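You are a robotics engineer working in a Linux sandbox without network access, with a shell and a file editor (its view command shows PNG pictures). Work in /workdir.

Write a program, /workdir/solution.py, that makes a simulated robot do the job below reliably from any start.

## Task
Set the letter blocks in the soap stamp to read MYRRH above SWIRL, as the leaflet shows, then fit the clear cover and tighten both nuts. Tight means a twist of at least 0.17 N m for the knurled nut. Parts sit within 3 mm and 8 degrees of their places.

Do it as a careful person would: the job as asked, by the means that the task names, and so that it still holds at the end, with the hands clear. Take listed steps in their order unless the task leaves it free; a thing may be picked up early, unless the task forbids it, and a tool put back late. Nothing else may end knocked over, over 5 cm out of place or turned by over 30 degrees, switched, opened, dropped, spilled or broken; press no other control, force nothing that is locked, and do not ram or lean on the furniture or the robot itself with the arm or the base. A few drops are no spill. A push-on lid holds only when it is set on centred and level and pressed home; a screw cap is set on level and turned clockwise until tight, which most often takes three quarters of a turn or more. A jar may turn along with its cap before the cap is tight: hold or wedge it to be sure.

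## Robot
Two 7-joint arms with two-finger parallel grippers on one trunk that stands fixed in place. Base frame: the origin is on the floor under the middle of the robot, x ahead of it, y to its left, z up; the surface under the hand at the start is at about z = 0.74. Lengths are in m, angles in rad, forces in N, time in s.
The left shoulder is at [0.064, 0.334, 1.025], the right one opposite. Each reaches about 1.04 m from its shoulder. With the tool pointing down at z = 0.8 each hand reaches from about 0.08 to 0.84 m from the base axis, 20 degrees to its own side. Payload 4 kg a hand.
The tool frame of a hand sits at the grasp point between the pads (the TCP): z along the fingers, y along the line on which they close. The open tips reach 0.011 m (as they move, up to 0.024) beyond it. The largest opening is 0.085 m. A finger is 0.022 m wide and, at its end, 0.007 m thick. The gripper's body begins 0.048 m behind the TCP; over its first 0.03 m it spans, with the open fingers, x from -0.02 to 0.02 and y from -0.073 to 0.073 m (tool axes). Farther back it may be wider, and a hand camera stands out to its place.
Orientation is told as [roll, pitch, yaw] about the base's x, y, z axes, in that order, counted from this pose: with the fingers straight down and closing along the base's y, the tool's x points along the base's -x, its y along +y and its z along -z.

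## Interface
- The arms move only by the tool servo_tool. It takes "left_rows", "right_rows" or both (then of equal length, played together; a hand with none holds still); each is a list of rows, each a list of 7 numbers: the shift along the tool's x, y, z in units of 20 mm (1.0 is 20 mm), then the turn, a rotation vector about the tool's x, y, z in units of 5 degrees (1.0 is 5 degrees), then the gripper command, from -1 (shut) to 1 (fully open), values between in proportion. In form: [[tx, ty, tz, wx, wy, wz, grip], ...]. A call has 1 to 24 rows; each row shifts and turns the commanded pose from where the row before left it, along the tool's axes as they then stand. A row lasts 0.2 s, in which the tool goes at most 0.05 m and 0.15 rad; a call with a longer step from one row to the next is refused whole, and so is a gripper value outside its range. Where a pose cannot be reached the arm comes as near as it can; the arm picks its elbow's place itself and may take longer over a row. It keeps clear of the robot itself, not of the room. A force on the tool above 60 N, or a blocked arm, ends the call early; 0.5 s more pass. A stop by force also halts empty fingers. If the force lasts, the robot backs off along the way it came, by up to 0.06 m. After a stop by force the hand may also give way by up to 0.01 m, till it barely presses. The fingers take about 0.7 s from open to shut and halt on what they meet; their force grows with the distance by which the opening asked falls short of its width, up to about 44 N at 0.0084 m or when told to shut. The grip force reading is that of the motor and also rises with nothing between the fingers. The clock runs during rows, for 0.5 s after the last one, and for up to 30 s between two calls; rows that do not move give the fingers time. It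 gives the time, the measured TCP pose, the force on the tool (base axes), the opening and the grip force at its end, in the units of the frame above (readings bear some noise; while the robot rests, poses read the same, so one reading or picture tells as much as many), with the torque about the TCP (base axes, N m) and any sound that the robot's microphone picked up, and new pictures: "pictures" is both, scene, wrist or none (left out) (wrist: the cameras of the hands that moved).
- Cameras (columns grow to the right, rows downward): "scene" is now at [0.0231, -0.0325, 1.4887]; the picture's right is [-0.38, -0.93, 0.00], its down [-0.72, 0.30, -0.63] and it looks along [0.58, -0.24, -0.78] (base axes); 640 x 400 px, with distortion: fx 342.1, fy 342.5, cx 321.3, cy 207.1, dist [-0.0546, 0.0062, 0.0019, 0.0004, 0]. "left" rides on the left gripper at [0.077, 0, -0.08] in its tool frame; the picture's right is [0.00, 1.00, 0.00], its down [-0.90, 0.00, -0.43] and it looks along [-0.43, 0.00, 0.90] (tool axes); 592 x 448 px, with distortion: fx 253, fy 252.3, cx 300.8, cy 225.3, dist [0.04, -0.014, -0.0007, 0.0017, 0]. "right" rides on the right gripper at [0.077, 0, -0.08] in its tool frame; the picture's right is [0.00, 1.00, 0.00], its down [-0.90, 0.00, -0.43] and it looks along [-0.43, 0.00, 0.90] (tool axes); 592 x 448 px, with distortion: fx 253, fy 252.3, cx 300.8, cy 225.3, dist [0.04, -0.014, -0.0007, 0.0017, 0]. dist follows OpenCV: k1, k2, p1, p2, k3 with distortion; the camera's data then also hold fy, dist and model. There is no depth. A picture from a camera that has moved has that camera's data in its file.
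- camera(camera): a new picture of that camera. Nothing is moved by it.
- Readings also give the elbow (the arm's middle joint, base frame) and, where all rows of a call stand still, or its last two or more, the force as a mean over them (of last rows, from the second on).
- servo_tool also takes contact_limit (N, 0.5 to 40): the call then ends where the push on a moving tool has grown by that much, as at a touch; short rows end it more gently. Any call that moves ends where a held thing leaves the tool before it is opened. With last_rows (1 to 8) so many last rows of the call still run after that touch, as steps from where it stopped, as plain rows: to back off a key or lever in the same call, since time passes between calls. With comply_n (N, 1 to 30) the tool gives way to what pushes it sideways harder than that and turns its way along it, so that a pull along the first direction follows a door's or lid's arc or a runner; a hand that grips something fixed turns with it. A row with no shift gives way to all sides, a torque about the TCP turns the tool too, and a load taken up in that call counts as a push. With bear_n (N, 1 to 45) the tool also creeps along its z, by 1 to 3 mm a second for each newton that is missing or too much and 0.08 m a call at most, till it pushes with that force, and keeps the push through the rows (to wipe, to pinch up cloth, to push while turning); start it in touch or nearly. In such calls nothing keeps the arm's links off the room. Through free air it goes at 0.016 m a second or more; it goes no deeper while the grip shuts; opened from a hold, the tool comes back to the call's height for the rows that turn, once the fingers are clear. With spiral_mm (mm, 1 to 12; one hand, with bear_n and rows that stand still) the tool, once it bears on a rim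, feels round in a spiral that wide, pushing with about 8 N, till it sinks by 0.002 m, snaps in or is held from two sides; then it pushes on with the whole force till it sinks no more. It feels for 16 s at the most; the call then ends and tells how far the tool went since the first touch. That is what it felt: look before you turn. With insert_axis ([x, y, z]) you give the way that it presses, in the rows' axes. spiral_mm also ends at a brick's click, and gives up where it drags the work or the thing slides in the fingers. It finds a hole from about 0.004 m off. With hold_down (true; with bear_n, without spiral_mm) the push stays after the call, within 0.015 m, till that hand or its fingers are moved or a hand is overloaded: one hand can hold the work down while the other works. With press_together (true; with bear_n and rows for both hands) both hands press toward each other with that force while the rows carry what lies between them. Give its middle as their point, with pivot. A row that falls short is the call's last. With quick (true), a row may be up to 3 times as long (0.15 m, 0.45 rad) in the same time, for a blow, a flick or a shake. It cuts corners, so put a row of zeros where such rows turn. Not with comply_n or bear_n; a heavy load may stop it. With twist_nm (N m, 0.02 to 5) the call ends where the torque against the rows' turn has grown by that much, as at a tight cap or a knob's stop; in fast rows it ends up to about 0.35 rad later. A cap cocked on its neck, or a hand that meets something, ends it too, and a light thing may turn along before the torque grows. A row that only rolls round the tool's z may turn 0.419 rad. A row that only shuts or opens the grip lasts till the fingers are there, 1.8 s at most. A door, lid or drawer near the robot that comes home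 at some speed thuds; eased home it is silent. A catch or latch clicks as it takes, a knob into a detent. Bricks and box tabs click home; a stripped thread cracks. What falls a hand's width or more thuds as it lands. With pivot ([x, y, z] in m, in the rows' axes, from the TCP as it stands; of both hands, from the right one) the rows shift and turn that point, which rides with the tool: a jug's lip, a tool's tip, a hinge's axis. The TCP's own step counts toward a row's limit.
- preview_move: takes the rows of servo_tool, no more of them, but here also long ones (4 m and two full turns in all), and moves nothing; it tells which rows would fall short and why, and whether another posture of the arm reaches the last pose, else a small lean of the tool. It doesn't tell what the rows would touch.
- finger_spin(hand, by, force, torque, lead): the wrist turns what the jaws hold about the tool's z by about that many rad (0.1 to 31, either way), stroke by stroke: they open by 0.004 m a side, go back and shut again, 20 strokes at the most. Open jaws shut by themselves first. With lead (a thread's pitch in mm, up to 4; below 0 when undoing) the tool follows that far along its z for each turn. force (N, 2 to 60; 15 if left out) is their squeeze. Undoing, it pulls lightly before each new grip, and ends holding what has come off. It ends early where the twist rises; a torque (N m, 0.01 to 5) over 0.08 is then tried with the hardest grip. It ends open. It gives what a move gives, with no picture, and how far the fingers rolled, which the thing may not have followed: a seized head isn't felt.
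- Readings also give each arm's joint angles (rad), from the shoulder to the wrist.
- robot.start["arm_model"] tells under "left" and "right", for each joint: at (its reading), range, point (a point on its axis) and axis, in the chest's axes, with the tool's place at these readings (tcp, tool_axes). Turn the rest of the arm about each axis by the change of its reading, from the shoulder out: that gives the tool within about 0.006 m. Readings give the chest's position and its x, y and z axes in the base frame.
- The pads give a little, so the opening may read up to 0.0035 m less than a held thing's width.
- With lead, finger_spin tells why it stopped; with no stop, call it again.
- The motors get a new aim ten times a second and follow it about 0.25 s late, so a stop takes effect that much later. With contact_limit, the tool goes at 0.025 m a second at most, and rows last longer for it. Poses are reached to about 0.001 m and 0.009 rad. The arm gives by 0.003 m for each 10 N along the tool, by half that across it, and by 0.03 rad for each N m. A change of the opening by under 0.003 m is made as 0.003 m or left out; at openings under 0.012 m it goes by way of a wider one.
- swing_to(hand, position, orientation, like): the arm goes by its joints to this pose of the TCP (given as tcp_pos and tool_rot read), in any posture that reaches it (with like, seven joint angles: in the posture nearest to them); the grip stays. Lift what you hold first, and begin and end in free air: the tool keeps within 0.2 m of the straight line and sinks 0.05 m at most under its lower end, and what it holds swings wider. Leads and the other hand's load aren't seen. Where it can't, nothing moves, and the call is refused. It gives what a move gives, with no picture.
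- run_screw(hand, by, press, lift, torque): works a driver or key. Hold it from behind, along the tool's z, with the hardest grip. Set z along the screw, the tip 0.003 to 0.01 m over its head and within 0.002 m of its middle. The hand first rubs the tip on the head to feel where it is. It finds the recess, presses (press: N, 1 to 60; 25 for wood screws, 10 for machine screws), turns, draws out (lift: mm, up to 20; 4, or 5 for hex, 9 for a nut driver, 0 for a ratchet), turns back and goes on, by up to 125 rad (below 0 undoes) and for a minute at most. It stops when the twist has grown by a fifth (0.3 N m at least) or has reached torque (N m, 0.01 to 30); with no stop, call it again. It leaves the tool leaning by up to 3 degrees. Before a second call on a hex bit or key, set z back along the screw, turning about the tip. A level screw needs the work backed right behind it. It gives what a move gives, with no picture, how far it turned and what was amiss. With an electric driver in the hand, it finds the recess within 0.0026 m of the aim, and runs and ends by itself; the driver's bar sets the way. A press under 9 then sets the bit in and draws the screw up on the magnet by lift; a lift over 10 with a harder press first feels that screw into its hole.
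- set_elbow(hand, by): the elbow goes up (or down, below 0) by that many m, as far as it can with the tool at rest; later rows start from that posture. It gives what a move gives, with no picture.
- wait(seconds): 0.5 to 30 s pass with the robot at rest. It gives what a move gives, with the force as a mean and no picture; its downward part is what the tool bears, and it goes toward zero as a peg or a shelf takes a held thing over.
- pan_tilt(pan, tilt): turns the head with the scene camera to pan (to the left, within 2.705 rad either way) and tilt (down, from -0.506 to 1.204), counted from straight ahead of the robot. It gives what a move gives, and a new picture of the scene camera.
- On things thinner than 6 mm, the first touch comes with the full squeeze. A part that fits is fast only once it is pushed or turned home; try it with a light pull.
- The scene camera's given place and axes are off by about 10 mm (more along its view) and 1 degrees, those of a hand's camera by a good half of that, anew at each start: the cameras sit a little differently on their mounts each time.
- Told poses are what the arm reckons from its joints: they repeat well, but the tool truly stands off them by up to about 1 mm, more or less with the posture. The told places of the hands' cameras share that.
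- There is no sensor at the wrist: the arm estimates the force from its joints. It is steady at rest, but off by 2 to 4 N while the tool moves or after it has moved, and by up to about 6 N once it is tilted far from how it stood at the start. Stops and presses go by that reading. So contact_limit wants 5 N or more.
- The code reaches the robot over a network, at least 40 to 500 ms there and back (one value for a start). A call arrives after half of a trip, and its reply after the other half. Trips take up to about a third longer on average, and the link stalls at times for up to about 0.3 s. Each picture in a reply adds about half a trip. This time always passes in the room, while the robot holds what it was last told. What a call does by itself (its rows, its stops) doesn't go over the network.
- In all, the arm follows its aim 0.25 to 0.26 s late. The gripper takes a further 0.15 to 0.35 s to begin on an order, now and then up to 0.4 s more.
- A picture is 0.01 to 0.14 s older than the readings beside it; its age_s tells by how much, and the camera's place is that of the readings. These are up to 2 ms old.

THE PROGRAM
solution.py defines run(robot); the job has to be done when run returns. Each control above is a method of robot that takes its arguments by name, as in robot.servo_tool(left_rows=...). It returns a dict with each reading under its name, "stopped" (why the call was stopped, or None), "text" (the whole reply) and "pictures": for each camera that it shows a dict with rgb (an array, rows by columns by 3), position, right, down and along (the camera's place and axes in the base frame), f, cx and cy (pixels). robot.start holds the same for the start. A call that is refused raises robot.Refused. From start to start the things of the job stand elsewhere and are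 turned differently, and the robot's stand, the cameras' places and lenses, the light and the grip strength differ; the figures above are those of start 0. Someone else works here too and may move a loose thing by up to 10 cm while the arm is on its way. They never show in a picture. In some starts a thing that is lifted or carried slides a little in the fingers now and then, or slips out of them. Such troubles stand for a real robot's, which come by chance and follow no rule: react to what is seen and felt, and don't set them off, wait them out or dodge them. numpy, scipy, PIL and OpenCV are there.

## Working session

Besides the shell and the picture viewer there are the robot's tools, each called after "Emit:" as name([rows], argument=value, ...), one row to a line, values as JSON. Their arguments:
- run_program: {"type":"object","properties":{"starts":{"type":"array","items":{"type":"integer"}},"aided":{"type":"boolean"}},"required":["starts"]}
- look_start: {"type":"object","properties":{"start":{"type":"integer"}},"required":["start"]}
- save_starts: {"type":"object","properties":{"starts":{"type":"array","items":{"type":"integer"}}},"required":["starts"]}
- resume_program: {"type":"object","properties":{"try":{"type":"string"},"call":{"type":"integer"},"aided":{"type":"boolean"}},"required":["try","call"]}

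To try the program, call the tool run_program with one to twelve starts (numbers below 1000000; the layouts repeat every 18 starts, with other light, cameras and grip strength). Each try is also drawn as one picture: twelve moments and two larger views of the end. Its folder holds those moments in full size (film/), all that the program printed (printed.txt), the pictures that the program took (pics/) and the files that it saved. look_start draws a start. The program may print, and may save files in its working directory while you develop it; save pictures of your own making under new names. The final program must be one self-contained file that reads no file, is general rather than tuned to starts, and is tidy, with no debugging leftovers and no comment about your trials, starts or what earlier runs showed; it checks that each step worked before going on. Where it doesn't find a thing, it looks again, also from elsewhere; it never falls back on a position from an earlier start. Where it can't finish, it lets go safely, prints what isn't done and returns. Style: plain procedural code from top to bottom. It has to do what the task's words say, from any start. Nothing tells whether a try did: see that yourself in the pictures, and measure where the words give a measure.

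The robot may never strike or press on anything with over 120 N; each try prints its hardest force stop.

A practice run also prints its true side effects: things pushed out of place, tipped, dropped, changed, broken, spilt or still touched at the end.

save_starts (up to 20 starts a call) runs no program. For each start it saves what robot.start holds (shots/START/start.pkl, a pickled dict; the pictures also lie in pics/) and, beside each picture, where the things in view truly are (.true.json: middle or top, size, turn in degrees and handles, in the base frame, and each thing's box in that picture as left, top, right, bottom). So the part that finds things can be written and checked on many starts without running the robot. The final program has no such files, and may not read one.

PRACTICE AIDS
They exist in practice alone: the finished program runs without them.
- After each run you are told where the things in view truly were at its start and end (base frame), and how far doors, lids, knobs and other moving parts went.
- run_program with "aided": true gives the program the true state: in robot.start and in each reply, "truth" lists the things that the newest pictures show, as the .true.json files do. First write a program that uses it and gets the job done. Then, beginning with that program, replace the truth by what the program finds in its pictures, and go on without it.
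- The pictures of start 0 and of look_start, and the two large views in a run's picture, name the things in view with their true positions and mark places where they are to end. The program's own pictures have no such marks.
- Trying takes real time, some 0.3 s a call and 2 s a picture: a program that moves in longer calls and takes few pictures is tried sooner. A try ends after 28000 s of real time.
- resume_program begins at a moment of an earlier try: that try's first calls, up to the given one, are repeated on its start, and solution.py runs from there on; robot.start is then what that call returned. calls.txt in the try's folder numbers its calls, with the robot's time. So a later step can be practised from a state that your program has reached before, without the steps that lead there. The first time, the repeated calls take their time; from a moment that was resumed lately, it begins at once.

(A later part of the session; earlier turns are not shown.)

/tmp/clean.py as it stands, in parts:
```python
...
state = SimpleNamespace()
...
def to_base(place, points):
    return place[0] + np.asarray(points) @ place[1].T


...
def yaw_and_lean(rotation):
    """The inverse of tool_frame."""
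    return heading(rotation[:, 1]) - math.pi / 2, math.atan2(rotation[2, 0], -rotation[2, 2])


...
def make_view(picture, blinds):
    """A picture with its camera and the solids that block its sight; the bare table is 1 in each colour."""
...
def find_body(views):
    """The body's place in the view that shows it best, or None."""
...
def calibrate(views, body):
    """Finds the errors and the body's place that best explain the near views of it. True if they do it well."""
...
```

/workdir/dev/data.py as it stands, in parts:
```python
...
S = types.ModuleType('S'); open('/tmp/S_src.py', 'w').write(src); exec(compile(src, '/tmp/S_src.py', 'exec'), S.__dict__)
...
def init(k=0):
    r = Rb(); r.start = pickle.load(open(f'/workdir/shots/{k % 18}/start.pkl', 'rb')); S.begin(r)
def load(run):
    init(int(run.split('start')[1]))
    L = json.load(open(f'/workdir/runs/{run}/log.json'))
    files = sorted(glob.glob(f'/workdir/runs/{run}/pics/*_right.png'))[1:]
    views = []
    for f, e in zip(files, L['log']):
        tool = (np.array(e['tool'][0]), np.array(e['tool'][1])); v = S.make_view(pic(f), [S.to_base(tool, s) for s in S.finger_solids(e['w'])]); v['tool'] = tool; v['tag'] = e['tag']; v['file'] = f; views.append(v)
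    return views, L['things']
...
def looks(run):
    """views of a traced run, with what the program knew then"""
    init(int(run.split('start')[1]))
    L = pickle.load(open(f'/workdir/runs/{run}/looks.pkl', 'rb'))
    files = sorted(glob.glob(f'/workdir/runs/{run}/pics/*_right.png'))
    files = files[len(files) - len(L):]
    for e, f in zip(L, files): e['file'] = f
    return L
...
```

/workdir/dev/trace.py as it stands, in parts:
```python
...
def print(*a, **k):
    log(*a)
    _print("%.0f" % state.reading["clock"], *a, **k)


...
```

```bash
cd /workdir/dev; cat > t90.py <<'E'
from data import *
np.set_printoptions(linewidth=200, suppress=True, precision=2)
for run in sys.argv[1:]:
    L = looks(run); print(run)
    for e in L[:24]:
        tool = (e['tool'][0] + e['errors'][6] * S.UP, e['tool'][1])
        gap = e['told'][0] - S.to_base(tool, S.CAMERA_MOUNT)
        print(e['who'][:12], 'yaw/lean', np.degrees(S.yaw_and_lean(tool[1])).round(), 'pos', tool[0].round(2), 'base', gap * 1e3, 'tool', gap @ tool[1] * 1e3, 'cam', gap @ e['told'][1] * 1e3, 'rot', S.Rotation.from_matrix(tool[1].T @ e['told'][1]).as_rotvec() * 1e3)
E
python3 t90.py 056_start311 053_start118 054_start141
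```

```text
056_start311
get_to_know_ yaw/lean [-180.    0.] pos [ 0.44 -0.07  0.92] base [ 4.9  -1.18 -3.8 ] tool [4.9  1.16 3.8 ] cam [ 1.15 -6.07  1.32] rot [-349.96 -349.18 1543.05]
get_to_know_ yaw/lean [-180.    0.] pos [ 0.44 -0.32  0.92] base [ 4.66 -0.76 -4.05] tool [4.66 0.76 4.06] cam [ 0.76 -5.95  1.65] rot [-351.75 -348.78 1540.88]
get_to_know_ yaw/lean [-180.   -0.] pos [ 0.44 -0.57  0.92] base [ 4.6  -0.6  -3.51] tool [4.62 0.62 3.49] cam [ 0.62 -5.66  1.19] rot [-348.4  -343.2  1542.96]
get_to_know_ yaw/lean [-180.    0.] pos [ 0.58 -0.59  0.92] base [ 4.9  -1.11 -4.3 ] tool [4.9 1.1 4.3] cam [ 1.11 -6.27  1.78] rot [-348.7  -348.24 1541.52]
get_to_know_ yaw/lean [-180.    0.] pos [ 0.58 -0.32  0.92] base [ 4.84 -0.65 -4.13] tool [4.83 0.64 4.15] cam [ 0.64 -6.14  1.66] rot [-349.48 -350.61 1541.9 ]
get_to_know_ yaw/lean [-180.    0.] pos [ 0.58 -0.05  0.92] base [ 4.66 -1.25 -4.05] tool [4.65 1.24 4.07] cam [ 1.24 -5.95  1.66] rot [-348.79 -350.42 1541.88]
get_to_know_ yaw/lean [-180.   13.] pos [ 0.72 -0.04  0.92] base [ 5.   -0.78 -2.69] tool [4.29 0.78 3.73] cam [ 0.78 -5.48  1.51] rot [-350.47 -349.46 1541.94]
get_to_know_ yaw/lean [-180.   13.] pos [ 0.72 -0.32  0.92] base [ 5.4  -0.38 -2.49] tool [4.72 0.37 3.62] cam [ 0.38 -5.82  1.23] rot [-350.83 -347.69 1540.72]
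get_to_know_ yaw/lean [-180.   13.] pos [ 0.72 -0.59  0.92] base [ 5.51 -0.89 -2.47] tool [4.84 0.88 3.62] cam [ 0.88 -5.93  1.18] rot [-351.02 -348.43 1541.35]
views_of_bod yaw/lean [-98.  -0.] pos [ 0.63 -0.43  0.84] base [ 0.32  4.44 -4.  ] tool [ 4.44 -0.31  4.  ] cam [-0.31 -5.73  1.7 ] rot [-348.98 -349.05 1541.27]
views_of_bod yaw/lean [-190.    0.] pos [ 0.63 -0.43  0.84] base [ 4.88 -1.55 -3.65] tool [5.06 0.72 3.66] cam [ 0.73 -6.14  1.12] rot [-350.5  -349.37 1541.24]
views_of_bod yaw/lean [-190.   26.] pos [ 0.58 -0.42  0.85] base [ 5.68 -2.   -0.9 ] tool [4.96 1.   3.4 ] cam [ 1.01 -5.94  0.94] rot [-349.64 -348.82 1540.7 ]
views_of_bod yaw/lean [79. -0.] pos [ 0.63 -0.43  0.84] base [-1.2  -6.19 -3.99] tool [ 6.32 -0.02  3.97] cam [-0.02 -7.41  0.88] rot [-348.51 -345.86 1541.95]
views_of_bod yaw/lean [-115.   20.] pos [ 0.61 -0.47  0.85] base [ 2.    4.77 -1.92] tool [ 4.2  -0.23  3.56] cam [-0.23 -5.33  1.4 ] rot [-349.32 -350.86 1542.16]
take<inner yaw/lean [-62.  -0.] pos [ 0.5  -0.12  0.85] base [-2.79  3.64 -3.49] tool [ 4.54 -0.73  3.47] cam [-0.73 -5.6   1.19] rot [-347.76 -348.15 1542.56]
look_over<do yaw/lean [-154.   12.] pos [ 0.44 -0.15  0.87] base [ 4.72  1.8  -2.64] tool [4.39 0.42 3.61] cam [ 0.42 -5.52  1.36] rot [-350.16 -349.72 1542.04]
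look_over<se yaw/lean [-190.   11.] pos [ 0.56 -0.42  0.87] base [ 4.83 -2.68 -2.12] tool [4.69 1.85 3.1 ] cam [ 1.8  -5.58  0.77] rot [-347.82 -349.66 1550.94]
look_over<ch yaw/lean [-193.   12.] pos [ 0.53 -0.44  0.87] base [ 5.43 -2.55 -3.26] tool [5.06 1.32 4.38] cam [ 1.33 -6.46  1.77] rot [-352.24 -349.19 1539.79]
take<inner yaw/lean [-243.    0.] pos [ 0.5  -0.12  0.85] base [ 2.09 -6.22 -3.78] tool [6.47 1.01 3.81] cam [ 1.01 -7.48  0.66] rot [-350.49 -347.94 1542.63]
look_over<do yaw/lean [-154.   11.] pos [ 0.44 -0.15  0.87] base [ 5.06  1.2  -2.94] tool [4.4  1.11 3.89] cam [ 1.11 -5.65  1.61] rot [-349.21 -350.62 1542.68]
look_over<se yaw/lean [-190.   12.] pos [ 0.56 -0.42  0.87] base [ 5.38 -1.65 -2.36] tool [5.   0.71 3.43] cam [ 0.7  -5.99  0.95] rot [-350.54 -345.42 1541.67]
look_over<ch yaw/lean [-192.   12.] pos [ 0.53 -0.44  0.87] base [ 5.39 -2.11 -2.72] tool [5.05 0.94 3.81] cam [ 0.94 -6.2   1.26] rot [-351.27 -348.94 1541.1 ]
take<inner yaw/lean [-62.  -0.] pos [ 0.5  -0.12  0.85] base [-2.79  3.72 -3.85] tool [ 4.61 -0.71  3.84] cam [-0.71 -5.81  1.48] rot [-348.13 -350.67 1541.74]
look_over<do yaw/lean [-154.   12.] pos [ 0.44 -0.15  0.87] base [ 4.67  1.6  -2.82] tool [4.24 0.58 3.75] cam [ 0.58 -5.44  1.56] rot [-350.15 -347.7  1541.95]
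053_start118
get_to_know_ yaw/lean [-180.   -0.] pos [ 0.44 -0.07  0.92] base [ 0.84  1.29 -2.35] tool [ 0.84 -1.29  2.34] cam [-1.29 -1.77  1.75] rot [-349.56 -348.95 1542.23]
get_to_know_ yaw/lean [-180.    0.] pos [ 0.44 -0.32  0.92] base [ 1.    1.38 -2.6 ] tool [ 1.   -1.38  2.6 ] cam [-1.38 -2.02  1.91] rot [-351.24 -348.43 1541.24]
get_to_know_ yaw/lean [-180.   -0.] pos [ 0.44 -0.57  0.92] base [ 0.66  0.93 -2.57] tool [ 0.66 -0.94  2.57] cam [-0.94 -1.71  2.03] rot [-350.65 -349.58 1542.02]
get_to_know_ yaw/lean [-180.    0.] pos [ 0.58 -0.59  0.92] base [ 0.7   1.46 -2.  ] tool [ 0.71 -1.46  2.  ] cam [-1.46 -1.5   1.5 ] rot [-350.14 -349.3  1541.09]
get_to_know_ yaw/lean [-180.    0.] pos [ 0.58 -0.32  0.92] base [ 1.04  0.97 -2.43] tool [ 1.03 -0.98  2.43] cam [-0.98 -1.98  1.75] rot [-349.6  -350.17 1540.82]
get_to_know_ yaw/lean [-180.    0.] pos [ 0.58 -0.05  0.92] base [ 0.96  1.47 -1.55] tool [ 0.95 -1.48  1.55] cam [-1.47 -1.53  0.99] rot [-348.66 -349.34 1540.34]
get_to_know_ yaw/lean [-180.   12.] pos [ 0.72 -0.04  0.92] base [ 1.12  1.07 -1.86] tool [ 0.7  -1.08  2.06] cam [-1.08 -1.51  1.56] rot [-349.02 -349.22 1541.36]
get_to_know_ yaw/lean [-180.   13.] pos [ 0.72 -0.32  0.92] base [ 1.3   1.43 -2.15] tool [ 0.79 -1.43  2.38] cam [-1.43 -1.74  1.8 ] rot [-351.17 -348.86 1541.93]
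get_to_know_ yaw/lean [-180.   13.] pos [ 0.72 -0.59  0.92] base [ 1.3   1.17 -2.45] tool [ 0.73 -1.16  2.68] cam [-1.16 -1.81  2.1 ] rot [-350.51 -349.59 1541.18]
views_of_bod yaw/lean [-78.  -0.] pos [ 0.67 -0.23  0.83] base [-0.41  2.65 -2.77] tool [2.69 0.14 2.76] cam [ 0.15 -3.62  1.33] rot [-348.59 -350.45 1541.45]
views_of_bod yaw/lean [-170.    0.] pos [ 0.67 -0.23  0.83] base [ 1.21  1.51 -2.7 ] tool [ 1.46 -1.25  2.7 ] cam [-1.26 -2.48  1.81] rot [-350.94 -348.79 1542.14]
views_of_bod yaw/lean [-170.   26.] pos [ 0.62 -0.23  0.84] base [ 1.52  1.49 -1.82] tool [ 0.8 -1.2  2.4] cam [-1.19 -1.76  1.82] rot [-349.95 -350.88 1540.71]
views_of_bod yaw/lean [-261.    0.] pos [ 0.67 -0.23  0.83] base [ 0.21 -0.24 -2.4 ] tool [ 0.27 -0.18  2.4 ] cam [-0.18 -1.27  2.05] rot [-348.79 -348.27 1542.77]
views_of_bod yaw/lean [-95.  20.] pos [ 0.67 -0.26  0.84] base [-0.15  2.82 -1.83] tool [ 1.98 -0.42  2.69] cam [-0.42 -2.95  1.57] rot [-347.86 -351.4  1542.24]
take<inner yaw/lean [-112.   11.] pos [0.66 0.07 0.85] base [ 0.04  2.59 -2.  ] tool [ 1.96 -0.95  2.44] cam [-0.95 -2.83  1.36] rot [-349.45 -349.79 1541.6 ]
look_over<lo yaw/lean [-156.   11.] pos [ 0.53 -0.12  0.86] base [ 1.24  1.8  -2.06] tool [ 1.43 -1.12  2.39] cam [-1.12 -2.32  1.54] rot [-350.35 -349.73 1541.42]
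take<inner yaw/lean [-210.   -0.] pos [ 0.59 -0.1   0.85] base [ 0.79  0.58 -2.55] tool [ 0.4  -0.9   2.55] cam [-0.9  -1.46  2.12] rot [-350.63 -348.52 1541.78]
look_over<do yaw/lean [-163.   11.] pos [ 0.56 -0.19  0.86] base [ 1.27  1.22 -2.14] tool [ 1.11 -0.8   2.41] cam [-0.8  -2.04  1.7 ] rot [-349.64 -348.95 1542.06]
look_over<se yaw/lean [-170.   11.] pos [ 0.61 -0.24  0.86] base [ 0.98  1.59 -2.12] tool [ 0.8  -1.39  2.33] cam [-1.39 -1.73  1.75] rot [-349.04 -347.87 1541.39]
look_over<ch yaw/lean [-167.   12.] pos [ 0.58 -0.22  0.86] base [ 1.57  1.72 -2.36] tool [ 1.41 -1.32  2.7 ] cam [-1.32 -2.44  1.82] rot [-350.94 -350.27 1541.85]
take<inner yaw/lean [-235.    0.] pos [ 0.6  -0.15  0.85] base [ 0.63  0.09 -2.41] tool [ 0.28 -0.56  2.41] cam [-0.57 -1.29  2.05] rot [-351.61 -348.08 1541.43]
bring_over<s yaw/lean [-266.    0.] pos [ 0.68 -0.2   0.81] base [ 0.08  0.06 -2.6 ] tool [-0.06 -0.09  2.6 ] cam [-0.09 -1.07  2.37] rot [-350.63 -347.32 1541.68]
set_block<in yaw/lean [-266.    0.] pos [ 0.68 -0.2   0.85] base [-0.12 -0.14 -2.7 ] tool [0.13 0.13 2.7 ] cam [ 0.12 -1.27  2.38] rot [-350.44 -346.86 1541.84]
take<inner yaw/lean [-195.    0.] pos [ 0.57 -0.26  0.85] base [ 1.08  1.68 -2.95] tool [ 0.6  -1.89  2.96] cam [-1.89 -1.83  2.4 ] rot [-350.91 -347.42 1535.78]
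054_start141
get_to_know_ yaw/lean [-180.   -0.] pos [ 0.44 -0.07  0.92] base [ 0.94  0.36 -0.85] tool [ 0.94 -0.36  0.84] cam [-0.36 -1.21  0.36] rot [-345.86 -349.91 1544.38]
get_to_know_ yaw/lean [-180.    0.] pos [ 0.44 -0.32  0.92] base [ 0.7   0.83 -1.2 ] tool [ 0.7  -0.83  1.2 ] cam [-0.83 -1.15  0.78] rot [-347.4  -349.47 1542.94]
get_to_know_ yaw/lean [-180.   -0.] pos [ 0.44 -0.57  0.92] base [ 0.88  0.93 -1.39] tool [ 0.88 -0.94  1.39] cam [-0.93 -1.39  0.88] rot [-346.93 -349.34 1542.08]
get_to_know_ yaw/lean [-180.   -0.] pos [ 0.58 -0.59  0.92] base [ 0.8   0.79 -1.3 ] tool [ 0.8  -0.79  1.3 ] cam [-0.79 -1.28  0.83] rot [-346.72 -348.34 1543.12]
get_to_know_ yaw/lean [-180.    0.] pos [ 0.58 -0.32  0.92] base [ 0.9   0.28 -1.38] tool [ 0.89 -0.28  1.39] cam [-0.28 -1.4   0.87] rot [-346.91 -350.45 1543.8 ]
get_to_know_ yaw/lean [-180.   -0.] pos [ 0.58 -0.05  0.92] base [ 0.8   0.71 -1.  ] tool [ 0.8  -0.72  1.  ] cam [-0.72 -1.15  0.56] rot [-348.31 -349.67 1544.1 ]
get_to_know_ yaw/lean [-180.   12.] pos [ 0.72 -0.04  0.92] base [ 0.52  0.67 -0.26] tool [ 0.45 -0.67  0.36] cam [-0.67 -0.57  0.14] rot [-342.38 -350.93 1543.75]
get_to_know_ yaw/lean [-180.   13.] pos [ 0.72 -0.32  0.92] base [ 0.81  0.71 -1.48] tool [ 0.47 -0.71  1.62] cam [-0.71 -1.12  1.26] rot [-348.64 -348.42 1543.63]
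get_to_know_ yaw/lean [-180.   12.] pos [ 0.72 -0.59  0.92] base [ 0.63  0.93 -1.2 ] tool [ 0.36 -0.93  1.31] cam [-0.93 -0.89  1.03] rot [-348.21 -348.47 1544.65]
views_of_bod yaw/lean [-92.   0.] pos [ 0.55 -0.36  0.85] base [ 0.75  0.58 -1.15] tool [0.6  0.73 1.16] cam [ 0.73 -1.04  0.79] rot [-347.99 -347.75 1543.63]
views_of_bod yaw/lean [-183.    0.] pos [ 0.55 -0.36  0.85] base [ 0.72  0.66 -1.1 ] tool [ 0.69 -0.7   1.1 ] cam [-0.7  -1.09  0.7 ] rot [-348.38 -349.93 1543.31]
views_of_bod yaw/lean [-183.   26.] pos [ 0.5  -0.36  0.86] base [ 0.93  0.5  -1.39] tool [ 0.2  -0.55  1.65] cam [-0.55 -0.89  1.4 ] rot [-348.1  -349.13 1543.87]
views_of_bod yaw/lean [85. -0.] pos [ 0.55 -0.36  0.85] base [ 0.76  0.89 -1.35] tool [-0.95 -0.69  1.35] cam [-0.68  0.27  1.63] rot [-349.07 -349.85 1544.9 ]
views_of_bod yaw/lean [-109.   20.] pos [ 0.54 -0.4   0.86] base [ 0.78  0.68 -1.47] tool [0.35 0.52 1.69] cam [ 0.52 -1.04  1.38] rot [-348.37 -348.81 1543.7 ]
take<inner yaw/lean [-133.    0.] pos [ 0.67 -0.12  0.84] base [ 0.89  0.63 -1.45] tool [1.06 0.23 1.46] cam [ 0.23 -1.59  0.86] rot [-347.64 -349.43 1543.87]
bring_over<s yaw/lean [90. -0.] pos [ 0.56 -0.33  0.81] base [ 0.64  0.42 -1.39] tool [-0.41 -0.64  1.39] cam [-0.64 -0.22  1.44] rot [-348.15 -349.53 1543.59]
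set_block<in yaw/lean [90. -0.] pos [ 0.56 -0.33  0.85] base [ 1.1   0.62 -1.19] tool [-0.62 -1.1   1.2 ] cam [-1.1   0.04  1.34] rot [-349.18 -348.71 1543.59]
take<inner yaw/lean [41. -0.] pos [ 0.72 -0.47  0.84] base [ 0.85  0.54 -1.2 ] tool [-1.   -0.14  1.2 ] cam [-0.14  0.38  1.51] rot [-349.17 -348.77 1543.38]
look_over<do yaw/lean [-187.   11.] pos [ 0.54 -0.39  0.86] base [ 0.92  0.76 -1.24] tool [ 0.56 -0.86  1.38] cam [-0.86 -1.11  1.01] rot [-348.28 -350.74 1542.71]
look_over<se yaw/lean [-183.   12.] pos [ 0.48 -0.35  0.85] base [ 0.67  0.55 -1.12] tool [ 0.41 -0.58  1.23] cam [-0.58 -0.89  0.94] rot [-346.47 -349.16 1544.18]
look_over<ch yaw/lean [-180.   11.] pos [ 0.45 -0.34  0.86] base [ 0.93  0.95 -1.3 ] tool [ 0.65 -0.96  1.46] cam [-0.96 -1.21  1.04] rot [-347.86 -348.27 1542.92]
look_over<lo yaw/lean [-184.   11.] pos [ 0.53 -0.37  0.85] base [ 0.55  0.29 -1.44] tool [ 0.23 -0.33  1.52] cam [-0.33 -0.86  1.27] rot [-346.96 -349.41 1543.42]
look_over<lo yaw/lean [-195.   12.] pos [ 0.39 -0.42  0.85] base [ 0.78  0.42 -1.18] tool [ 0.39 -0.62  1.28] cam [-0.61 -0.9   0.99] rot [-347.5  -350.21 1542.69]
look_over<lo yaw/lean [-195.   12.] pos [ 0.39 -0.42  0.85] base [ 0.78  0.32 -1.28] tool [ 0.39 -0.52  1.39] cam [-0.52 -0.95  1.08] rot [-347.69 -350.6  1542.94]
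```

```bash
cd /workdir/dev; cat > t91.py <<'E'
from data import *
np.set_printoptions(linewidth=200, suppress=True, precision=1)
seen = set()
for p in sorted(glob.glob('/workdir/runs/*/looks.pkl'), reverse=True):
    run = p.split('/')[-2]; k = run.split('start')[1]
    if k in seen: continue
    try: L = pickle.load(open(p, 'rb'))
    except Exception as ex: continue
    if not L or 'told' not in L[0] or 'errors' not in L[0] or len(L[0]['errors']) < 7 or not L[0]['who'].startswith('get_to'): continue
    seen.add(k)
    def fit(L):
        A, b = [], []
        for e in L:
            tool = (e['tool'][0] + e['errors'][6] * S.UP, e['tool'][1])
            A.append(np.c_[np.eye(3), tool[1]]); b.append(e['told'][0] - S.to_base(tool, S.CAMERA_MOUNT))
        A, b = np.vstack(A), np.concatenate(b)
        x = np.linalg.lstsq(A, b, rcond=None)[0]
        return x * 1e3, (A @ x - b).std() * 1e3
    first = [e for e in L if e['who'].startswith(('get_to', 'views_of'))]
    x, s = fit(first); y, t = fit(L)
    print(run.ljust(18), len(first), x, '%.2f' % s, '| all', len(L), y, '%.2f' % t, 'err', L[-1]['errors'][[0,1,2,6]] * 1e3)
E
python3 t91.py
```

```text
056_start311       14 [-0.5 -0.9 -0.4  5.3 -0.1  3.4] 0.21 | all 43 [-0.5 -0.9 -0.3  5.3 -0.   3.5] 0.24 err [ 1.4 13.2 -5.6 13.3]
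054_start82        14 [-0.8 -0.7 -1.  -0.2  0.   0.2] 0.26 | all 111 [-0.8 -0.7 -1.2 -0.1  0.   0.1] 0.21 err [-0.3  4.4 14.5  0.2]
054_start143       14 [ 0.7 -0.7 -0.6 -0.2 -0.1  0.5] 0.21 | all 100 [ 0.7 -0.6 -1.  -0.1  0.   0.1] 0.19 err [5.1 0.2 8.4 1.7]
054_start141       14 [ 0.8  0.7 -1.2 -0.1  0.  -0. ] 0.22 | all 80 [ 0.9  0.7 -1.5 -0.1  0.  -0.2] 0.18 err [-3.3  3.1  7.5 -1.3]
054_start139       14 [-0.9 -0.4 -1.6  0.  -0.  -0.4] 0.32 | all 100 [-0.9 -0.4 -0.7 -0.1  0.   0.4] 0.28 err [2.1 2.3 9.3 1.1]
054_start138       14 [ 1.4  0.4 -1.3 -0.1  0.1  0.2] 0.18 | all 90 [ 1.3  0.4 -1.5 -0.1  0.   0. ] 0.17 err [ 0.1 -4.8  2.2  1.3]
054_start135       14 [-0.7 -0.5 -1.4 -0.2 -0.1 -0.2] 0.26 | all 102 [-0.9 -0.6 -0.9 -0.1  0.   0.4] 0.25 err [ 2.2 -5.1  3.6  1.1]
054_start134       14 [-1.8  0.6 -2.3  0.3  0.  -0.4] 0.33 | all 84 [-1.4  0.6 -1.5 -0.1  0.   0.3] 0.29 err [-0.   1.2 -1.5  2.5]
054_start133       14 [-1.1 -0.7 -1.4 -0.  -0.1  0. ] 0.27 | all 97 [-1.1 -0.6 -1.3 -0.1 -0.   0.2] 0.26 err [-8.5  3.5  7.9  1.8]
054_start131       14 [-1.2 -0.5 -1.5 -0.1 -0.2 -0. ] 0.19 | all 117 [-1.2 -0.5 -1.5 -0.1 -0.   0.1] 0.22 err [-0.4 -3.  -5.8  0.2]
054_start130       14 [-0.3 -0.9 -1.2 -0.   0.1  0. ] 0.35 | all 106 [-0.3 -1.  -0.9 -0.1  0.   0.4] 0.25 err [-1.8 -1.  -3.8  1.4]
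054_start128       14 [-0.2  1.2 -0.9 -0.   0.   0.3] 0.24 | all 94 [-0.2  1.2 -1.2 -0.   0.   0.2] 0.23 err [ -4.8   2.2 -12.3   0.3]
054_start126       14 [ 1.2 -0.4 -1.   0.  -0.   0.7] 0.19 | all 74 [ 1.3 -0.5 -1.2 -0.  -0.   0.4] 0.18 err [-0.4 -6.4  9.   1. ]
053_start91        14 [-0.2 -0.9 -0.9 -0.2 -0.1  0.3] 0.30 | all 114 [-0.4 -0.9 -0.6 -0.   0.   0.6] 0.29 err [ 6.2  1.3 -4.6  1.7]
053_start75        14 [-1.2  0.3 -1.8 -0.   0.1 -0.3] 0.18 | all 136 [-1.2  0.2 -1.2 -0.1  0.   0.4] 0.24 err [1.7 0.3 8.5 2. ]
053_start140       14 [ 1.5  0.3 -1.6 -0.1 -0.   0.1] 0.28 | all 98 [ 1.4  0.3 -1.1 -0.1  0.   0.6] 0.25 err [ 1.6 -4.3  2.6  1.1]
053_start136       14 [-0.2  0.9 -2.2 -0.1 -0.1 -1.1] 0.30 | all 84 [-0.3  0.9 -0.8 -0.1  0.   0.3] 0.28 err [-4.9 -4.2 -1.6  1.1]
053_start124       14 [ 0.5 -0.9 -1.6 -0.1 -0.1 -0.3] 0.29 | all 90 [ 0.5 -1.  -1.3 -0.1 -0.1  0. ] 0.26 err [-3.   0.6  3.9  0.3]
053_start118       14 [-0.3  1.2 -1.   1.2 -0.   1.4] 0.23 | all 100 [-0.3  1.2 -1.3  1.3 -0.   1.1] 0.22 err [ -0.8   8.5 -14.3   4.3]
053_start101       14 [-1.  -1.  -0.8 -0.1  0.1  0.8] 0.20 | all 90 [-1.  -0.9 -1.1 -0.1  0.   0.4] 0.18 err [ 4.2  0.1 -4.6  1.5]
049_start88        14 [-0.8 -0.4 -1.  -0.1 -0.1  0.2] 0.23 | all 71 [-0.9 -0.4 -0.8 -0.  -0.   0.3] 0.24 err [-2.   6.2 -1.5  1.3]
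049_start86        14 [-0.3  1.4 -1.4 -0.1 -0.1  0.2] 0.23 | all 88 [-0.2  1.4 -1.2 -0.1 -0.   0.5] 0.22 err [-1.3 -2.4 -1.1  1. ]
049_start83        14 [ 1.   0.9 -2.2 -0.2  0.1 -0.9] 0.25 | all 104 [ 1.   0.8 -1.4 -0.1  0.   0. ] 0.25 err [ -1.6  -0.5 -13.    1.5]
049_start73        14 [-0.  -1.3 -1.4 -0.1  0.   0.2] 0.28 | all 92 [ 0.  -1.4 -1.1 -0.1 -0.   0.5] 0.23 err [ 0.7  1.3 -9.5  1.4]
049_start222224    14 [ 1.2  0.5 -1.1 -0.1 -0.1  0.4] 0.29 | all 110 [ 1.2  0.6 -1.  -0.1  0.   0.5] 0.23 err [ 7.  -3.1 -2.   1.3]
049_start122       14 [ 1.1  0.2 -1.3 -0.  -0.   0.1] 0.21 | all 98 [ 1.1  0.2 -1.1 -0.1  0.   0.2] 0.18 err [-5.7 -5.2  5.   1.9]
045_start52        14 [ 1.1  0.4 -0.9 -0.1 -0.1  0.5] 0.23 | all 66 [ 1.1  0.4 -1.  -0.1 -0.   0.4] 0.21 err [3.3 1.2 9.3 1.9]
045_start51        14 [ 0.2  1.  -1.4 -0.1 -0.1 -0.1] 0.19 | all 58 [ 0.2  1.1 -1.2 -0.1 -0.   0. ] 0.18 err [-4.2 -1.3 13.2  2.3]
045_start49        14 [ 1.1 -0.1 -2.   0.   0.  -0.6] 0.23 | all 62 [ 1.2 -0.2 -1.4 -0.1 -0.  -0. ] 0.20 err [-5.8  2.2 -6.3  1. ]
045_start48        14 [ 1.4  0.4 -1.5 -0.3 -0.   0. ] 0.33 | all 62 [ 1.3  0.5 -1.4 -0.1 -0.   0.2] 0.26 err [-4.3  5.  -3.4  0.7]
045_start47        14 [ 1.3 -0.9 -1.7 -0.3 -0.  -0.2] 0.33 | all 68 [ 1.1 -1.  -1.6 -0.1 -0.  -0. ] 0.27 err [-2.6  2.  -3.3  1.3]
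045_start46        14 [-1.1 -1.  -1.4 -0.1 -0.1  0.1] 0.24 | all 79 [-1.1 -0.9 -1.8 -0.   0.  -0.1] 0.20 err [ -0.3   5.3 -13.3   1.5]
045_start45        14 [ 1.3 -0.6 -1.1 -0.1  0.   0.6] 0.19 | all 61 [ 1.3 -0.6 -1.5 -0.1 -0.   0.2] 0.19 err [-5.5  1.4 -4.3  1.7]
045_start44        14 [-0.3 -1.3 -1.6 -0.1  0.   0. ] 0.15 | all 64 [-0.4 -1.3 -1.3 -0.1  0.   0.3] 0.17 err [-9.  -2.3 -2.5  1.5]
045_start43        14 [ 0.5 -1.  -1.5 -0.2  0.1 -0.1] 0.24 | all 60 [ 0.4 -1.  -1.5 -0.1  0.  -0.2] 0.20 err [-3.7  2.4 -7.9  5. ]
045_start42        14 [ 1.2  0.6 -2.1  0.  -0.1 -0.5] 0.18 | all 60 [ 1.2  0.6 -1.6 -0.  -0.  -0. ] 0.18 err [-1.   3.2 -1.8  1.6]
045_start32        14 [-0.3  1.6 -2.3 -2.2  0.1  3.3] 0.33 | all 64 [-0.3  1.4 -1.9 -2.  -0.1  3.7] 0.24 err [ -0.3  -2.3 -19.1   1.5]
045_start2031      14 [ 1.3  0.3 -1.4 -2.   0.1  4. ] 0.18 | all 58 [ 1.3  0.2 -1.5 -1.9  0.   3.9] 0.17 err [ -3.    3.9 -18.5   1.1]
041_start41        14 [-0.2 -0.1 -0.4  0.2 -0.1 -0.3] 0.21 | all 62 [ 0.  -0.  -0.1 -0.1 -0.  -0.1] 0.18 err [ 0.2  1.7 -3.8  1.3]
041_start40        14 [ 0.1  0.1  0.  -0.1  0.2 -0.1] 0.24 | all 77 [ 0.  -0.1 -0.1 -0.   0.  -0.1] 0.23 err [0.3 2.2 1.5 2.3]
041_start39        14 [-0.   0.1 -0.3  0.   0.1 -0.3] 0.20 | all 70 [ 0.  -0.  -0.2 -0.1  0.  -0.2] 0.19 err [ 4.1 -0.4 -1.   1.6]
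041_start38        14 [ 0.2 -0.   0.  -0.1 -0.  -0. ] 0.16 | all 60 [ 0.  -0.   0.2 -0.1 -0.   0.2] 0.18 err [-0.5  2.5 -0.8  1.9]
041_start37        14 [-0.   0.  -1.3 -0.   0.1 -1.2] 0.24 | all 80 [ 0.  -0.  -0.1 -0.  -0.   0. ] 0.27 err [ 3.6 -0.4  8.8  1.8]
041_start36        14 [ 0.2  0.1  0.  -0.1  0.1 -0. ] 0.16 | all 58 [ 0.   0.   0.1 -0.1  0.   0.1] 0.17 err [-3.1  4.7 -4.8  2.2]
041_start35        14 [ 0.   0.   0.5  0.  -0.   0.5] 0.34 | all 80 [-0.  -0.1  0.  -0.  -0.   0.1] 0.25 err [ 1.  -4.4 11.7  1.1]
041_start34        14 [ 0.   0.   0.  -0.1  0.1 -0.1] 0.21 | all 62 [-0.  -0.   0.2 -0.1 -0.   0.2] 0.21 err [-2.5  6.1  8.1  2.3]
041_start33        14 [ 0.1  0.1 -0.  -0.2  0.   0. ] 0.20 | all 58 [ 0.1  0.  -0.1 -0.1 -0.  -0.1] 0.19 err [-1.1  2.6 -3.1  1.4]
041_start31        14 [-0.  -0.1 -0.9  0.  -0.  -0.8] 0.30 | all 62 [ 0.  -0.  -0.2 -0.1  0.  -0.2] 0.22 err [ 0.5 -2.6 -8.   2.6]
041_start30        14 [ 0.1  0.1 -0.2 -0.   0.1 -0.3] 0.13 | all 62 [ 0.  -0.1  0.2 -0.1  0.   0.2] 0.16 err [0.1 1.  7.5 0.6]
039_start29        14 [ 0.2 -0.   0.3 -0.3 -0.   0.3] 0.24 | all 66 [-0.1 -0.1  0.4 -0.1  0.   0.4] 0.25 err [ 1.1 -3.2 -2.1  0.8]
039_start28        14 [ 0.  -0.   0.  -0.  -0.1  0.1] 0.16 | all 70 [ 0.   0.   0.1 -0.   0.   0.1] 0.20 err [ 9.4  0.1 16.6  1.9]
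039_start27        14 [ 0.1 -0.   0.3 -0.2  0.   0.3] 0.27 | all 62 [ 0.   0.  -0.2 -0.1  0.  -0.1] 0.28 err [-2.5 -4.5 -5.1  1.8]
039_start26        14 [ 0.2 -0.2  0.1 -0.1 -0.1  0.1] 0.14 | all 64 [ 0.  -0.1  0.4 -0.1 -0.   0.4] 0.18 err [-1.4  0.4 -4.1  1.4]
039_start25        14 [ 0.1  0.1  0.4 -0.1  0.1  0.5] 0.15 | all 60 [ 0.  -0.   0.7 -0.   0.   0.8] 0.18 err [-2.3  1.9  2.3  0.8]
039_start24        14 [ 0.1  0.   0.3 -0.2 -0.   0.3] 0.25 | all 81 [-0.   0.   0.1 -0.  -0.   0.2] 0.25 err [2.1 0.8 0.5 2.1]
039_start23        14 [ 0.1 -0.1  0.2 -0.1 -0.   0.3] 0.23 | all 66 [-0.   0.1  0.2 -0.1  0.1  0.2] 0.28 err [ 9.3  0.3 -7.4  1.5]
039_start22        14 [ 0.1 -0.1  0.3  0.  -0.2  0.2] 0.18 | all 84 [ 0.1 -0.   0.1 -0.1 -0.   0.1] 0.18 err [ 1.7 -2.6 -7.6  1.4]
039_start21        14 [ 0.   0.  -0.2 -0.   0.  -0.1] 0.13 | all 60 [ 0.   0.  -0.2 -0.   0.  -0.2] 0.17 err [ 2.   0.5 -6.2  1.1]
039_start20        14 [ 0.1  0.1 -0.4 -0.1  0.  -0.5] 0.25 | all 80 [ 0.   0.1  0.3 -0.  -0.   0.3] 0.26 err [ 1.  -0.8  8.5  1.9]
039_start19        14 [-0.   0.1  0.2 -0.1 -0.   0.1] 0.23 | all 72 [-0.   0.   0.2 -0.1 -0.   0.2] 0.19 err [ -3.3  -3.7 -10.4   2.5]
039_start18        14 [ 0.1 -0.2  0.7 -0.1 -0.1  0.7] 0.19 | all 58 [ 0.  -0.   0.5 -0.1  0.   0.5] 0.18 err [ 1.1 -0.1  5.9  2.4]
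038_start4         14 [ 0.   0.   0.1 -0.1  0.   0. ] 0.17 | all 95 [ 0.  -0.   0.  -0.1  0.   0. ] 0.20 err [-0.7 -3.8 -5.4  2.1]
038_start17        14 [ 0.   0.1  0.  -0.1  0.   0. ] 0.16 | all 139 [ 0.   0.   0.2 -0.1  0.   0.2] 0.23 err [-1.2  3.9  7.5  1.4]
038_start16        14 [ 0.   0.1 -0.6  0.   0.  -0.6] 0.18 | all 106 [ 0.   0.   0.  -0.1  0.  -0. ] 0.20 err [-0.8 -1.1  1.   0.9]
038_start15        14 [-0.1  0.   0.1 -0.  -0.1  0.2] 0.16 | all 108 [ 0.   0.   0.2 -0.  -0.   0.2] 0.17 err [-5.2 -1.3  2.6  1.6]
038_start14        14 [ 0.2  0.1  0.1 -0.2  0.1  0.1] 0.11 | all 260 [ 0.1  0.  -0.  -0.1  0.  -0. ] 0.18 err [-2.1 -4.1  5.1  1.9]
038_start13        14 [-0.   0.  -0.4  0.  -0.1 -0.3] 0.29 | all 109 [ 0.   0.1  0.1 -0.1 -0.   0.1] 0.22 err [-3.7  3.9 13.8  0.7]
038_start12        14 [ 0.2  0.  -0.1 -0.1  0.  -0.1] 0.20 | all 69 [ 0.1 -0.1 -0.2 -0.1 -0.1 -0.2] 0.21 err [-7.6 -3.2 -1.5  0.6]
038_start11        14 [ 0.   0.   0.6 -0.1  0.   0.6] 0.23 | all 86 [ 0.   0.   0.3 -0.   0.   0.2] 0.22 err [ 0.6  2.6 -9.3  1.8]
037_start10        14 [-0.1 -0.1  0.2 -0.1 -0.1  0.1] 0.26 | all 93 [-0.  -0.   0.4 -0.1  0.   0.4] 0.30 err [-0.5 -0.6 -2.6  0.6]
036_start9         14 [ 0.2 -0.1 -0.  -0.   0.1 -0. ] 0.19 | all 106 [ 0.  -0.   0.1 -0.  -0.   0.1] 0.20 err [ 5.4  0.8 -0.   1.3]
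036_start8         14 [ 0.1  0.   0.1 -0.2  0.1  0.2] 0.23 | all 270 [-0.  0. -0. -0. -0. -0.] 0.29 err [-3.6 -2.4 -0.2  1.7]
036_start7         14 [ 0.1 -0.   0.4 -0.  -0.1  0.4] 0.18 | all 248 [ 0.1 -0.  -0.2 -0.1 -0.  -0.2] 0.22 err [ 1.2 -1.7  2.8  1.4]
036_start6         14 [ 0.1  0.   0.6 -0.2 -0.   0.5] 0.22 | all 114 [ 0.  -0.   0.3 -0.1 -0.   0.3] 0.22 err [-6.5  3.8 -8.3  1.3]
036_start5         14 [-0.2 -0.1  0.1  0.1  0.1  0.1] 0.17 | all 271 [-0.1  0.  -0.1  0.1  0.  -0.1] 0.20 err [-1.3  4.8 -3.1  2.1]
036_start3         14 [ 0.1  0.   0.4 -0.1  0.   0.4] 0.19 | all 267 [ 0.1 -0.  -0.  -0.  -0.  -0.1] 0.25 err [-2.1  2.7 -2.7  1.7]
036_start2         14 [ 0.  -0.   0.3 -0.  -0.   0.3] 0.14 | all 90 [ 0.   0.   0.5 -0.  -0.   0.5] 0.17 err [3.  1.2 7.4 1.8]
036_start1         14 [ 0.9  0.   1.5 -1.   0.1  1.5] 0.27 | all 92 [ 0.4  0.2  2.7 -1.1  0.   2.6] 0.29 err [  2.   -5.  -16.8   4.1]
036_start0         14 [ 0.1 -0.2  0.8 -0.3 -0.1  0.7] 0.22 | all 78 [ 0.  -0.   0.3 -0.1 -0.   0.3] 0.22 err [ 2.8 -2.7 -3.5  2.7]
```

```bash
cd /workdir/dev; cat > t92.py <<'E'
from data import *
np.set_printoptions(linewidth=200, suppress=True, precision=1)
S.log = lambda *a: out.append(a)
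seen = set()
def general(views):
    shifts = np.vstack([np.c_[np.eye(3), view["told"][1]] for view in views])
    gaps = np.concatenate([view["mount"] - view["told"][0] for view in views])
    return np.linalg.lstsq(shifts, gaps, rcond=None)[0][:3]
old = S.camera_offset
paths = sorted(glob.glob('/workdir/runs/0[45][3-9]_*/looks.pkl'), reverse=True)
part = int(sys.argv[1])
for p in paths:
    run = p.split('/')[-2]; k = run.split('start')[1]
    if k in seen: continue
    seen.add(k)
    if len(seen) % 2 != part: continue
    L = [e for e in looks(run) if e['who'].startswith(('get_to', 'views_of'))]
    if len(L) != 14: continue
    line = run.ljust(16)
    for variant in ('general', 'mount'):
        init(int(k)); views = []
        for e in L:
            pc = pic(e['file']); mount = S.to_base(e['tool'], S.CAMERA_MOUNT)
            pc['position'] = mount if variant == 'mount' else e['told'][0]
            views.append({**S.make_view(pc, e['blinds']), 'mount': mount})
        S.camera_offset = general
        out = []
        body = S.find_body(views[:9])
        ok = S.calibrate(views, body)
        line += ' | %d %.2f %s %s' % (out[-1][1], out[-1][2], S.state.errors * 1e3, S.state.body[0][:2] * 1e3)
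    print(line, flush=True)
E
(python3 t92.py 0 > /tmp/a0.txt 2>&1 &) ; python3 t92.py 1 > /tmp/a1.txt 2>&1; sleep 15; cat /tmp/a0.txt /tmp/a1.txt
```

```text
054_start82      | 9 0.48 [ -0.3   4.4  14.6   6.2   7.6 -13.8   0.4] [ 668.5 -226. ] | 9 0.51 [ -0.2   4.5  14.7   5.8   7.7 -14.3   0.5] [ 668.6 -226. ]
054_start141     | 8 0.49 [ -3.3   3.1   7.5 -12.8  -8.5   4.5  -1.2] [ 541.9 -356.1] | 8 0.52 [ -3.3   3.3   8.  -11.1  -8.5   4.2  -1.6] [ 542. -356.]
054_start138     | 7 0.35 [ 0.1 -4.8  2.2  8.7 -6.1 -1.4  1.3] [ 436.8 -245.5] | 7 0.37 [ 0.4 -4.6  2.3  9.8 -7.  -1.3  1.4] [ 436.8 -245.4]
054_start134     | 9 0.32 [-0.   1.2 -1.5 -4.9 12.1  7.1  2.3] [ 599.3 -262.9] | 9 0.48 [-0.4  0.7 -2.2 -5.3 14.4  7.4  2.2] [ 599.3 -262.7]
054_start131     | 10 0.50 [ -0.4  -3.   -5.8  -5.8 -11.6   6.    0.3] [ 617.3 -432.1] | 10 0.54 [ -0.5  -2.5  -5.9  -4.3 -11.8   6.2   0.5] [ 617.3 -432.1]
054_start128     | 7 0.35 [ -4.8   2.2 -12.3 -10.    6.9   2.5   0. ] [ 408.6 -416.1] | 7 0.40 [ -4.5   3.  -11.9  -5.5   5.9   0.6   0.1] [ 408.6 -416. ]
053_start91      | 8 0.28 [ 6.2  1.3 -4.6  6.5 -2.6  0.9  1.8] [ 468.4 -239.7] | 8 0.38 [ 5.5  1.5 -3.9  8.3  0.4  2.2  1.2] [ 468.4 -239.8]
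053_start140     | 8 0.31 [ 1.6 -4.3  2.6 -0.6 -1.3 -3.7  1.3] [ 485.7 -231.8] | 8 0.48 [ 1.1 -4.   2.8  1.3  1.2 -5.1  1. ] [ 485.7 -231.7]
053_start124     | 9 0.58 [-3.   0.6  3.9  0.1 -6.  -1.   0.7] [ 578.2 -260.3] | 9 0.65 [-3.1  0.4  4.  -0.6 -6.4 -1.6  0.3] [ 578.2 -260.3]
053_start101     | 8 0.38 [ 4.2  0.1 -4.6 -3.5  2.3  9.3  1. ] [ 588.1 -300.2] | 8 0.35 [ 4.3 -0.3 -3.9 -4.2  2.2  9.1  1.1] [ 588.1 -300.2]
049_start86      | 8 0.29 [ -1.3  -2.4  -1.1 -12.3  -6.4   2.2   0.9] [ 485.8 -232.1] | 8 0.35 [ -1.2  -2.5  -0.5 -12.5  -7.2   2.4   0.5] [ 485.9 -232.1]
049_start73      | 8 0.55 [ 0.7  1.3 -9.5 -4.4  5.  12.2  1.5] [ 468.3 -239.6] | 8 0.56 [ 1.   1.2 -9.2 -4.   3.9 11.6  1.1] [ 468.3 -239.5]
049_start122     | 8 0.39 [-5.7 -5.2  5.  10.4 -9.6  2.1  1.9] [ 485.7 -232.4] | 8 0.34 [-5.8 -5.2  5.  10.8 -9.4  4.   1.9] [ 485.7 -232.4]
045_start51      | 8 0.45 [-4.2 -1.3 13.2 -4.9 -3.9 -0.4  2.5] [ 541.1 -356.2] | 8 0.51 [-4.1 -1.7 13.2 -6.6 -4.6 -2.1  2.1] [ 541.1 -356.1]
045_start48      | 7 0.30 [ -4.3   5.   -3.4  -6.5   0.4 -11.2   1.3] [ 437.  -245.6] | 7 0.33 [ -4.6   5.1  -3.2  -6.6   1.3 -10.6   1. ] [ 436.9 -245.7]
045_start46      | 9 0.36 [ -0.3   5.3 -13.3  -4.2  -0.4  -4.1   1.6] [ 668.5 -225.3] | 9 0.33 [ -0.4   4.5 -13.1  -7.1  -0.4  -3.7   1.2] [ 668.4 -225.2]
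045_start44      | 8 0.31 [-9.  -2.3 -2.5  6.   5.9 -3.2  1.7] [ 598.8 -262.8] | 8 0.32 [-8.5 -2.2 -2.2  6.2  3.6 -3.4  1.7] [ 598.9 -262.8]
045_start42      | 8 0.39 [-1.   3.2 -1.8 -7.7 -1.9  1.6  2. ] [ 538.4 -250.6] | 8 0.44 [-1.   3.5 -2.  -6.5 -3.   1.3  1.7] [ 538.4 -250.5]
045_start2031    | 8 0.47 [ -3.    3.9 -18.5  -6.1   7.4   6.2   1.3] [ 542.2 -355.7] | 8 0.42 [ -2.9   4.3 -14.2  -4.4   7.5   5.4   1.4] [ 542.2 -355.7]
056_start311     | 10 0.37 [ 1.4 13.2 -5.6 -9.3 -5.2  1.   1. ] [ 617.4 -432.4] | 10 0.45 [  1.1   6.8  -4.7 -10.1  -4.3   1.7   1.3] [ 617.3 -432.5]
054_start143     | 7 0.29 [ 5.1  0.2  8.4 -6.8  5.1  0.8  1.7] [ 549.7 -293.7] | 7 0.30 [ 5.5  0.6  9.1 -3.8  3.1 -2.2  1.3] [ 549.8 -293.7]
054_start139     | 7 0.36 [  2.1   2.3   9.3 -17.    7.9  -1.8   1.6] [ 434.6 -222.8] | 7 0.49 [  2.2   3.3   7.9 -13.8   7.   -1.1   1.9] [ 434.6 -222.8]
054_start135     | 6 0.24 [ 2.2 -5.1  3.6  1.3  4.1 -1.8  1.7] [ 367.7 -115. ] | 6 0.27 [ 1.9 -5.4  3.8 -0.7  5.3 -5.2  1.5] [ 367.7 -114.9]
054_start133     | 9 0.38 [-8.5  3.5  7.9  1.  -1.5  4.3  1.9] [ 537.4 -409.8] | 9 0.34 [-8.3  3.1  7.7 -0.9 -2.7  2.5  1.8] [ 537.3 -409.8]
054_start130     | 9 0.34 [-1.8 -1.  -3.8 -0.1 -4.  -2.6  1.4] [ 538.1 -407.2] | 9 0.39 [-1.3 -1.1 -4.  -1.2 -5.1 -5.3  1.6] [ 538.  -407.2]
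054_start126     | 8 0.59 [-0.4 -6.4  9.  -6.   6.2  7.7  0.4] [ 487.5 -260.6] | 8 0.55 [-0.9 -6.7  9.2 -6.8  8.8  7.4  0.8] [ 487.4 -260.7]
053_start75      | 7 0.29 [1.7 0.3 8.5 2.  3.1 3.8 2.3] [ 477.7 -341. ] | 7 0.30 [ 3.   0.6  8.2  2.8 -2.4 -1.9  2.3] [ 477.8 -340.9]
053_start136     | 9 0.52 [-4.9 -4.2 -1.6 -6.7  9.8 -0.4  2.2] [ 667.8 -225.3] | 9 0.55 [-5.  -3.4 -2.3 -4.7 10.4  2.1  1.8] [ 667.9 -225.3]
053_start118     | 9 0.41 [ -0.8   8.5 -14.3  -6.4  -0.   -6.4   0.8] [ 668.3 -225.5] | 9 0.44 [ -1.1   6.4 -14.1  -8.6   1.4  -5.2   1.4] [ 668.1 -225.5]
049_start88      | 9 0.58 [-2.   6.2 -1.5  6.3 -3.5  6.6  1.3] [ 579.1 -259.2] | 9 0.62 [-1.7  6.4 -1.1  7.3 -5.2  6.4  1.2] [ 579.2 -259.2]
049_start83      | 8 0.47 [ -1.6  -0.5 -13.   -1.6  -5.1  -9.3   2.6] [ 587.1 -299.1] | 8 0.38 [ -1.2  -0.9 -14.   -5.9  -6.9  -9.6   2.4] [ 587. -299.]
049_start222224  | 8 0.35 [ 7.  -3.1 -2.   8.1  1.8 -7.4  1.2] [ 485.4 -231.8] | 8 0.35 [ 6.8 -2.  -1.5 13.8  2.2 -7.8  1.2] [ 485.5 -231.8]
045_start52      | 9 0.37 [  3.3   1.2   9.3 -12.3  -1.5  -3.2   1.7] [ 578.8 -259.2] | 9 0.33 [  3.1   1.    9.8 -11.9  -0.9  -3.2   1.3] [ 578.8 -259.2]
045_start49      | 7 0.48 [-5.8  2.2 -6.3  2.2  4.5  5.8  1.5] [ 435.  -223.3] | 7 0.52 [-5.5  2.7 -6.8  3.9  2.9  6.   1.2] [ 435.  -223.3]
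045_start47      | 8 0.32 [-2.6  2.  -3.3 -6.9  0.8  2.7  2. ] [ 587.5 -299.4] | 8 0.49 [-2.4  2.6 -3.1 -4.4 -0.6  2.5  1.6] [ 587.4 -299.3]
045_start45      | 6 0.33 [-5.5  1.4 -4.3 -7.9 -6.  -1.6  1.3] [ 367.9 -115.7] | 6 0.37 [-5.9  1.2 -3.2 -7.4 -3.4 -2.8  0.8] [ 368.  -115.6]
045_start43      | 9 0.69 [-3.7  2.4 -7.9  1.1  8.   9.9  5.5] [ 537.1 -409.4] | 9 0.76 [-3.3  2.4 -7.5  0.6  6.9  8.9  5.2] [ 537.2 -409.4]
045_start32      | 8 0.56 [ -0.3  -2.3 -19.1  -7.  -13.   10.7   2.7] [ 485.5 -232.9] | 8 0.66 [ -0.1  -2.  -14.3  -6.5 -14.1  10.1   1.8] [ 485.3 -232.7]
```

```bash
cd /workdir; for r in 045_start43 054_start141 053_start118 045_start44 054_start134 054_start128 045_start32; do echo $r $(grep -m1 " errors" runs/$r/trace.txt | sed 's/ body.*//'); grep " down " runs/$r/trace.txt | sed 's/\[/ /; s/\].*//' | awk '{printf "%s ", $5} END {print ""}'; done
```

```text
045_start43 72.5 errors [-3.7 2.4 -7.9 1.1 8. 9.9 5. ]
1. 0.8 1.8 1.1 0.8 0.5 0.8 0.7 1. 0.8 0.5 1.1 1.2 
054_start141 69.2 errors [ -3.3 3.1 7.5 -12.8 -8.5 4.5 -1.3]
1.7 1. 4.1 1.6 0.7 0.3 1. 0.9 0.9 0.7 0.2 0.6 6. 
053_start118 66.2 errors [ -0.8 8.5 -14.3 -6.4 -0. -6.4 4.3]
0.5 0.8 0.8 0.7 0.8 1.6 0.7 0.8 0.6 0.9 0.3 0.4 6.9 
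045_start44 64.9 errors [-9. -2.3 -2.5 6. 5.9 -3.2 1.5]
0.3 0.8 1. 0.5 0.6 15.7 0.5 0.6 0.9 0.4 1.1 0.7 0.4 
054_start134 73.5 errors [-0. 1.2 -1.5 -4.9 12.1 7.1 2.5]
-0. 0.8 0.7 0.9 1.1 0.9 0.7 0.3 1. 1.2 0.4 6.3 6.3 
054_start128 74.4 errors [ -4.8 2.2 -12.3 -10. 6.9 2.5 0.3]
1. 0.6 2.1 1.3 0.2 0.9 3. 0.3 3. 0.7 11.9 0.2 1. 6. 
045_start32 76.9 errors [ -0.3 -2.3 -19.1 -7. -13. 10.7 1.5]
0.4 0.3 1.1 0.6 15. 0.1 0.4 1.8 0.8 0.8 0. 0.5 0.7 
```

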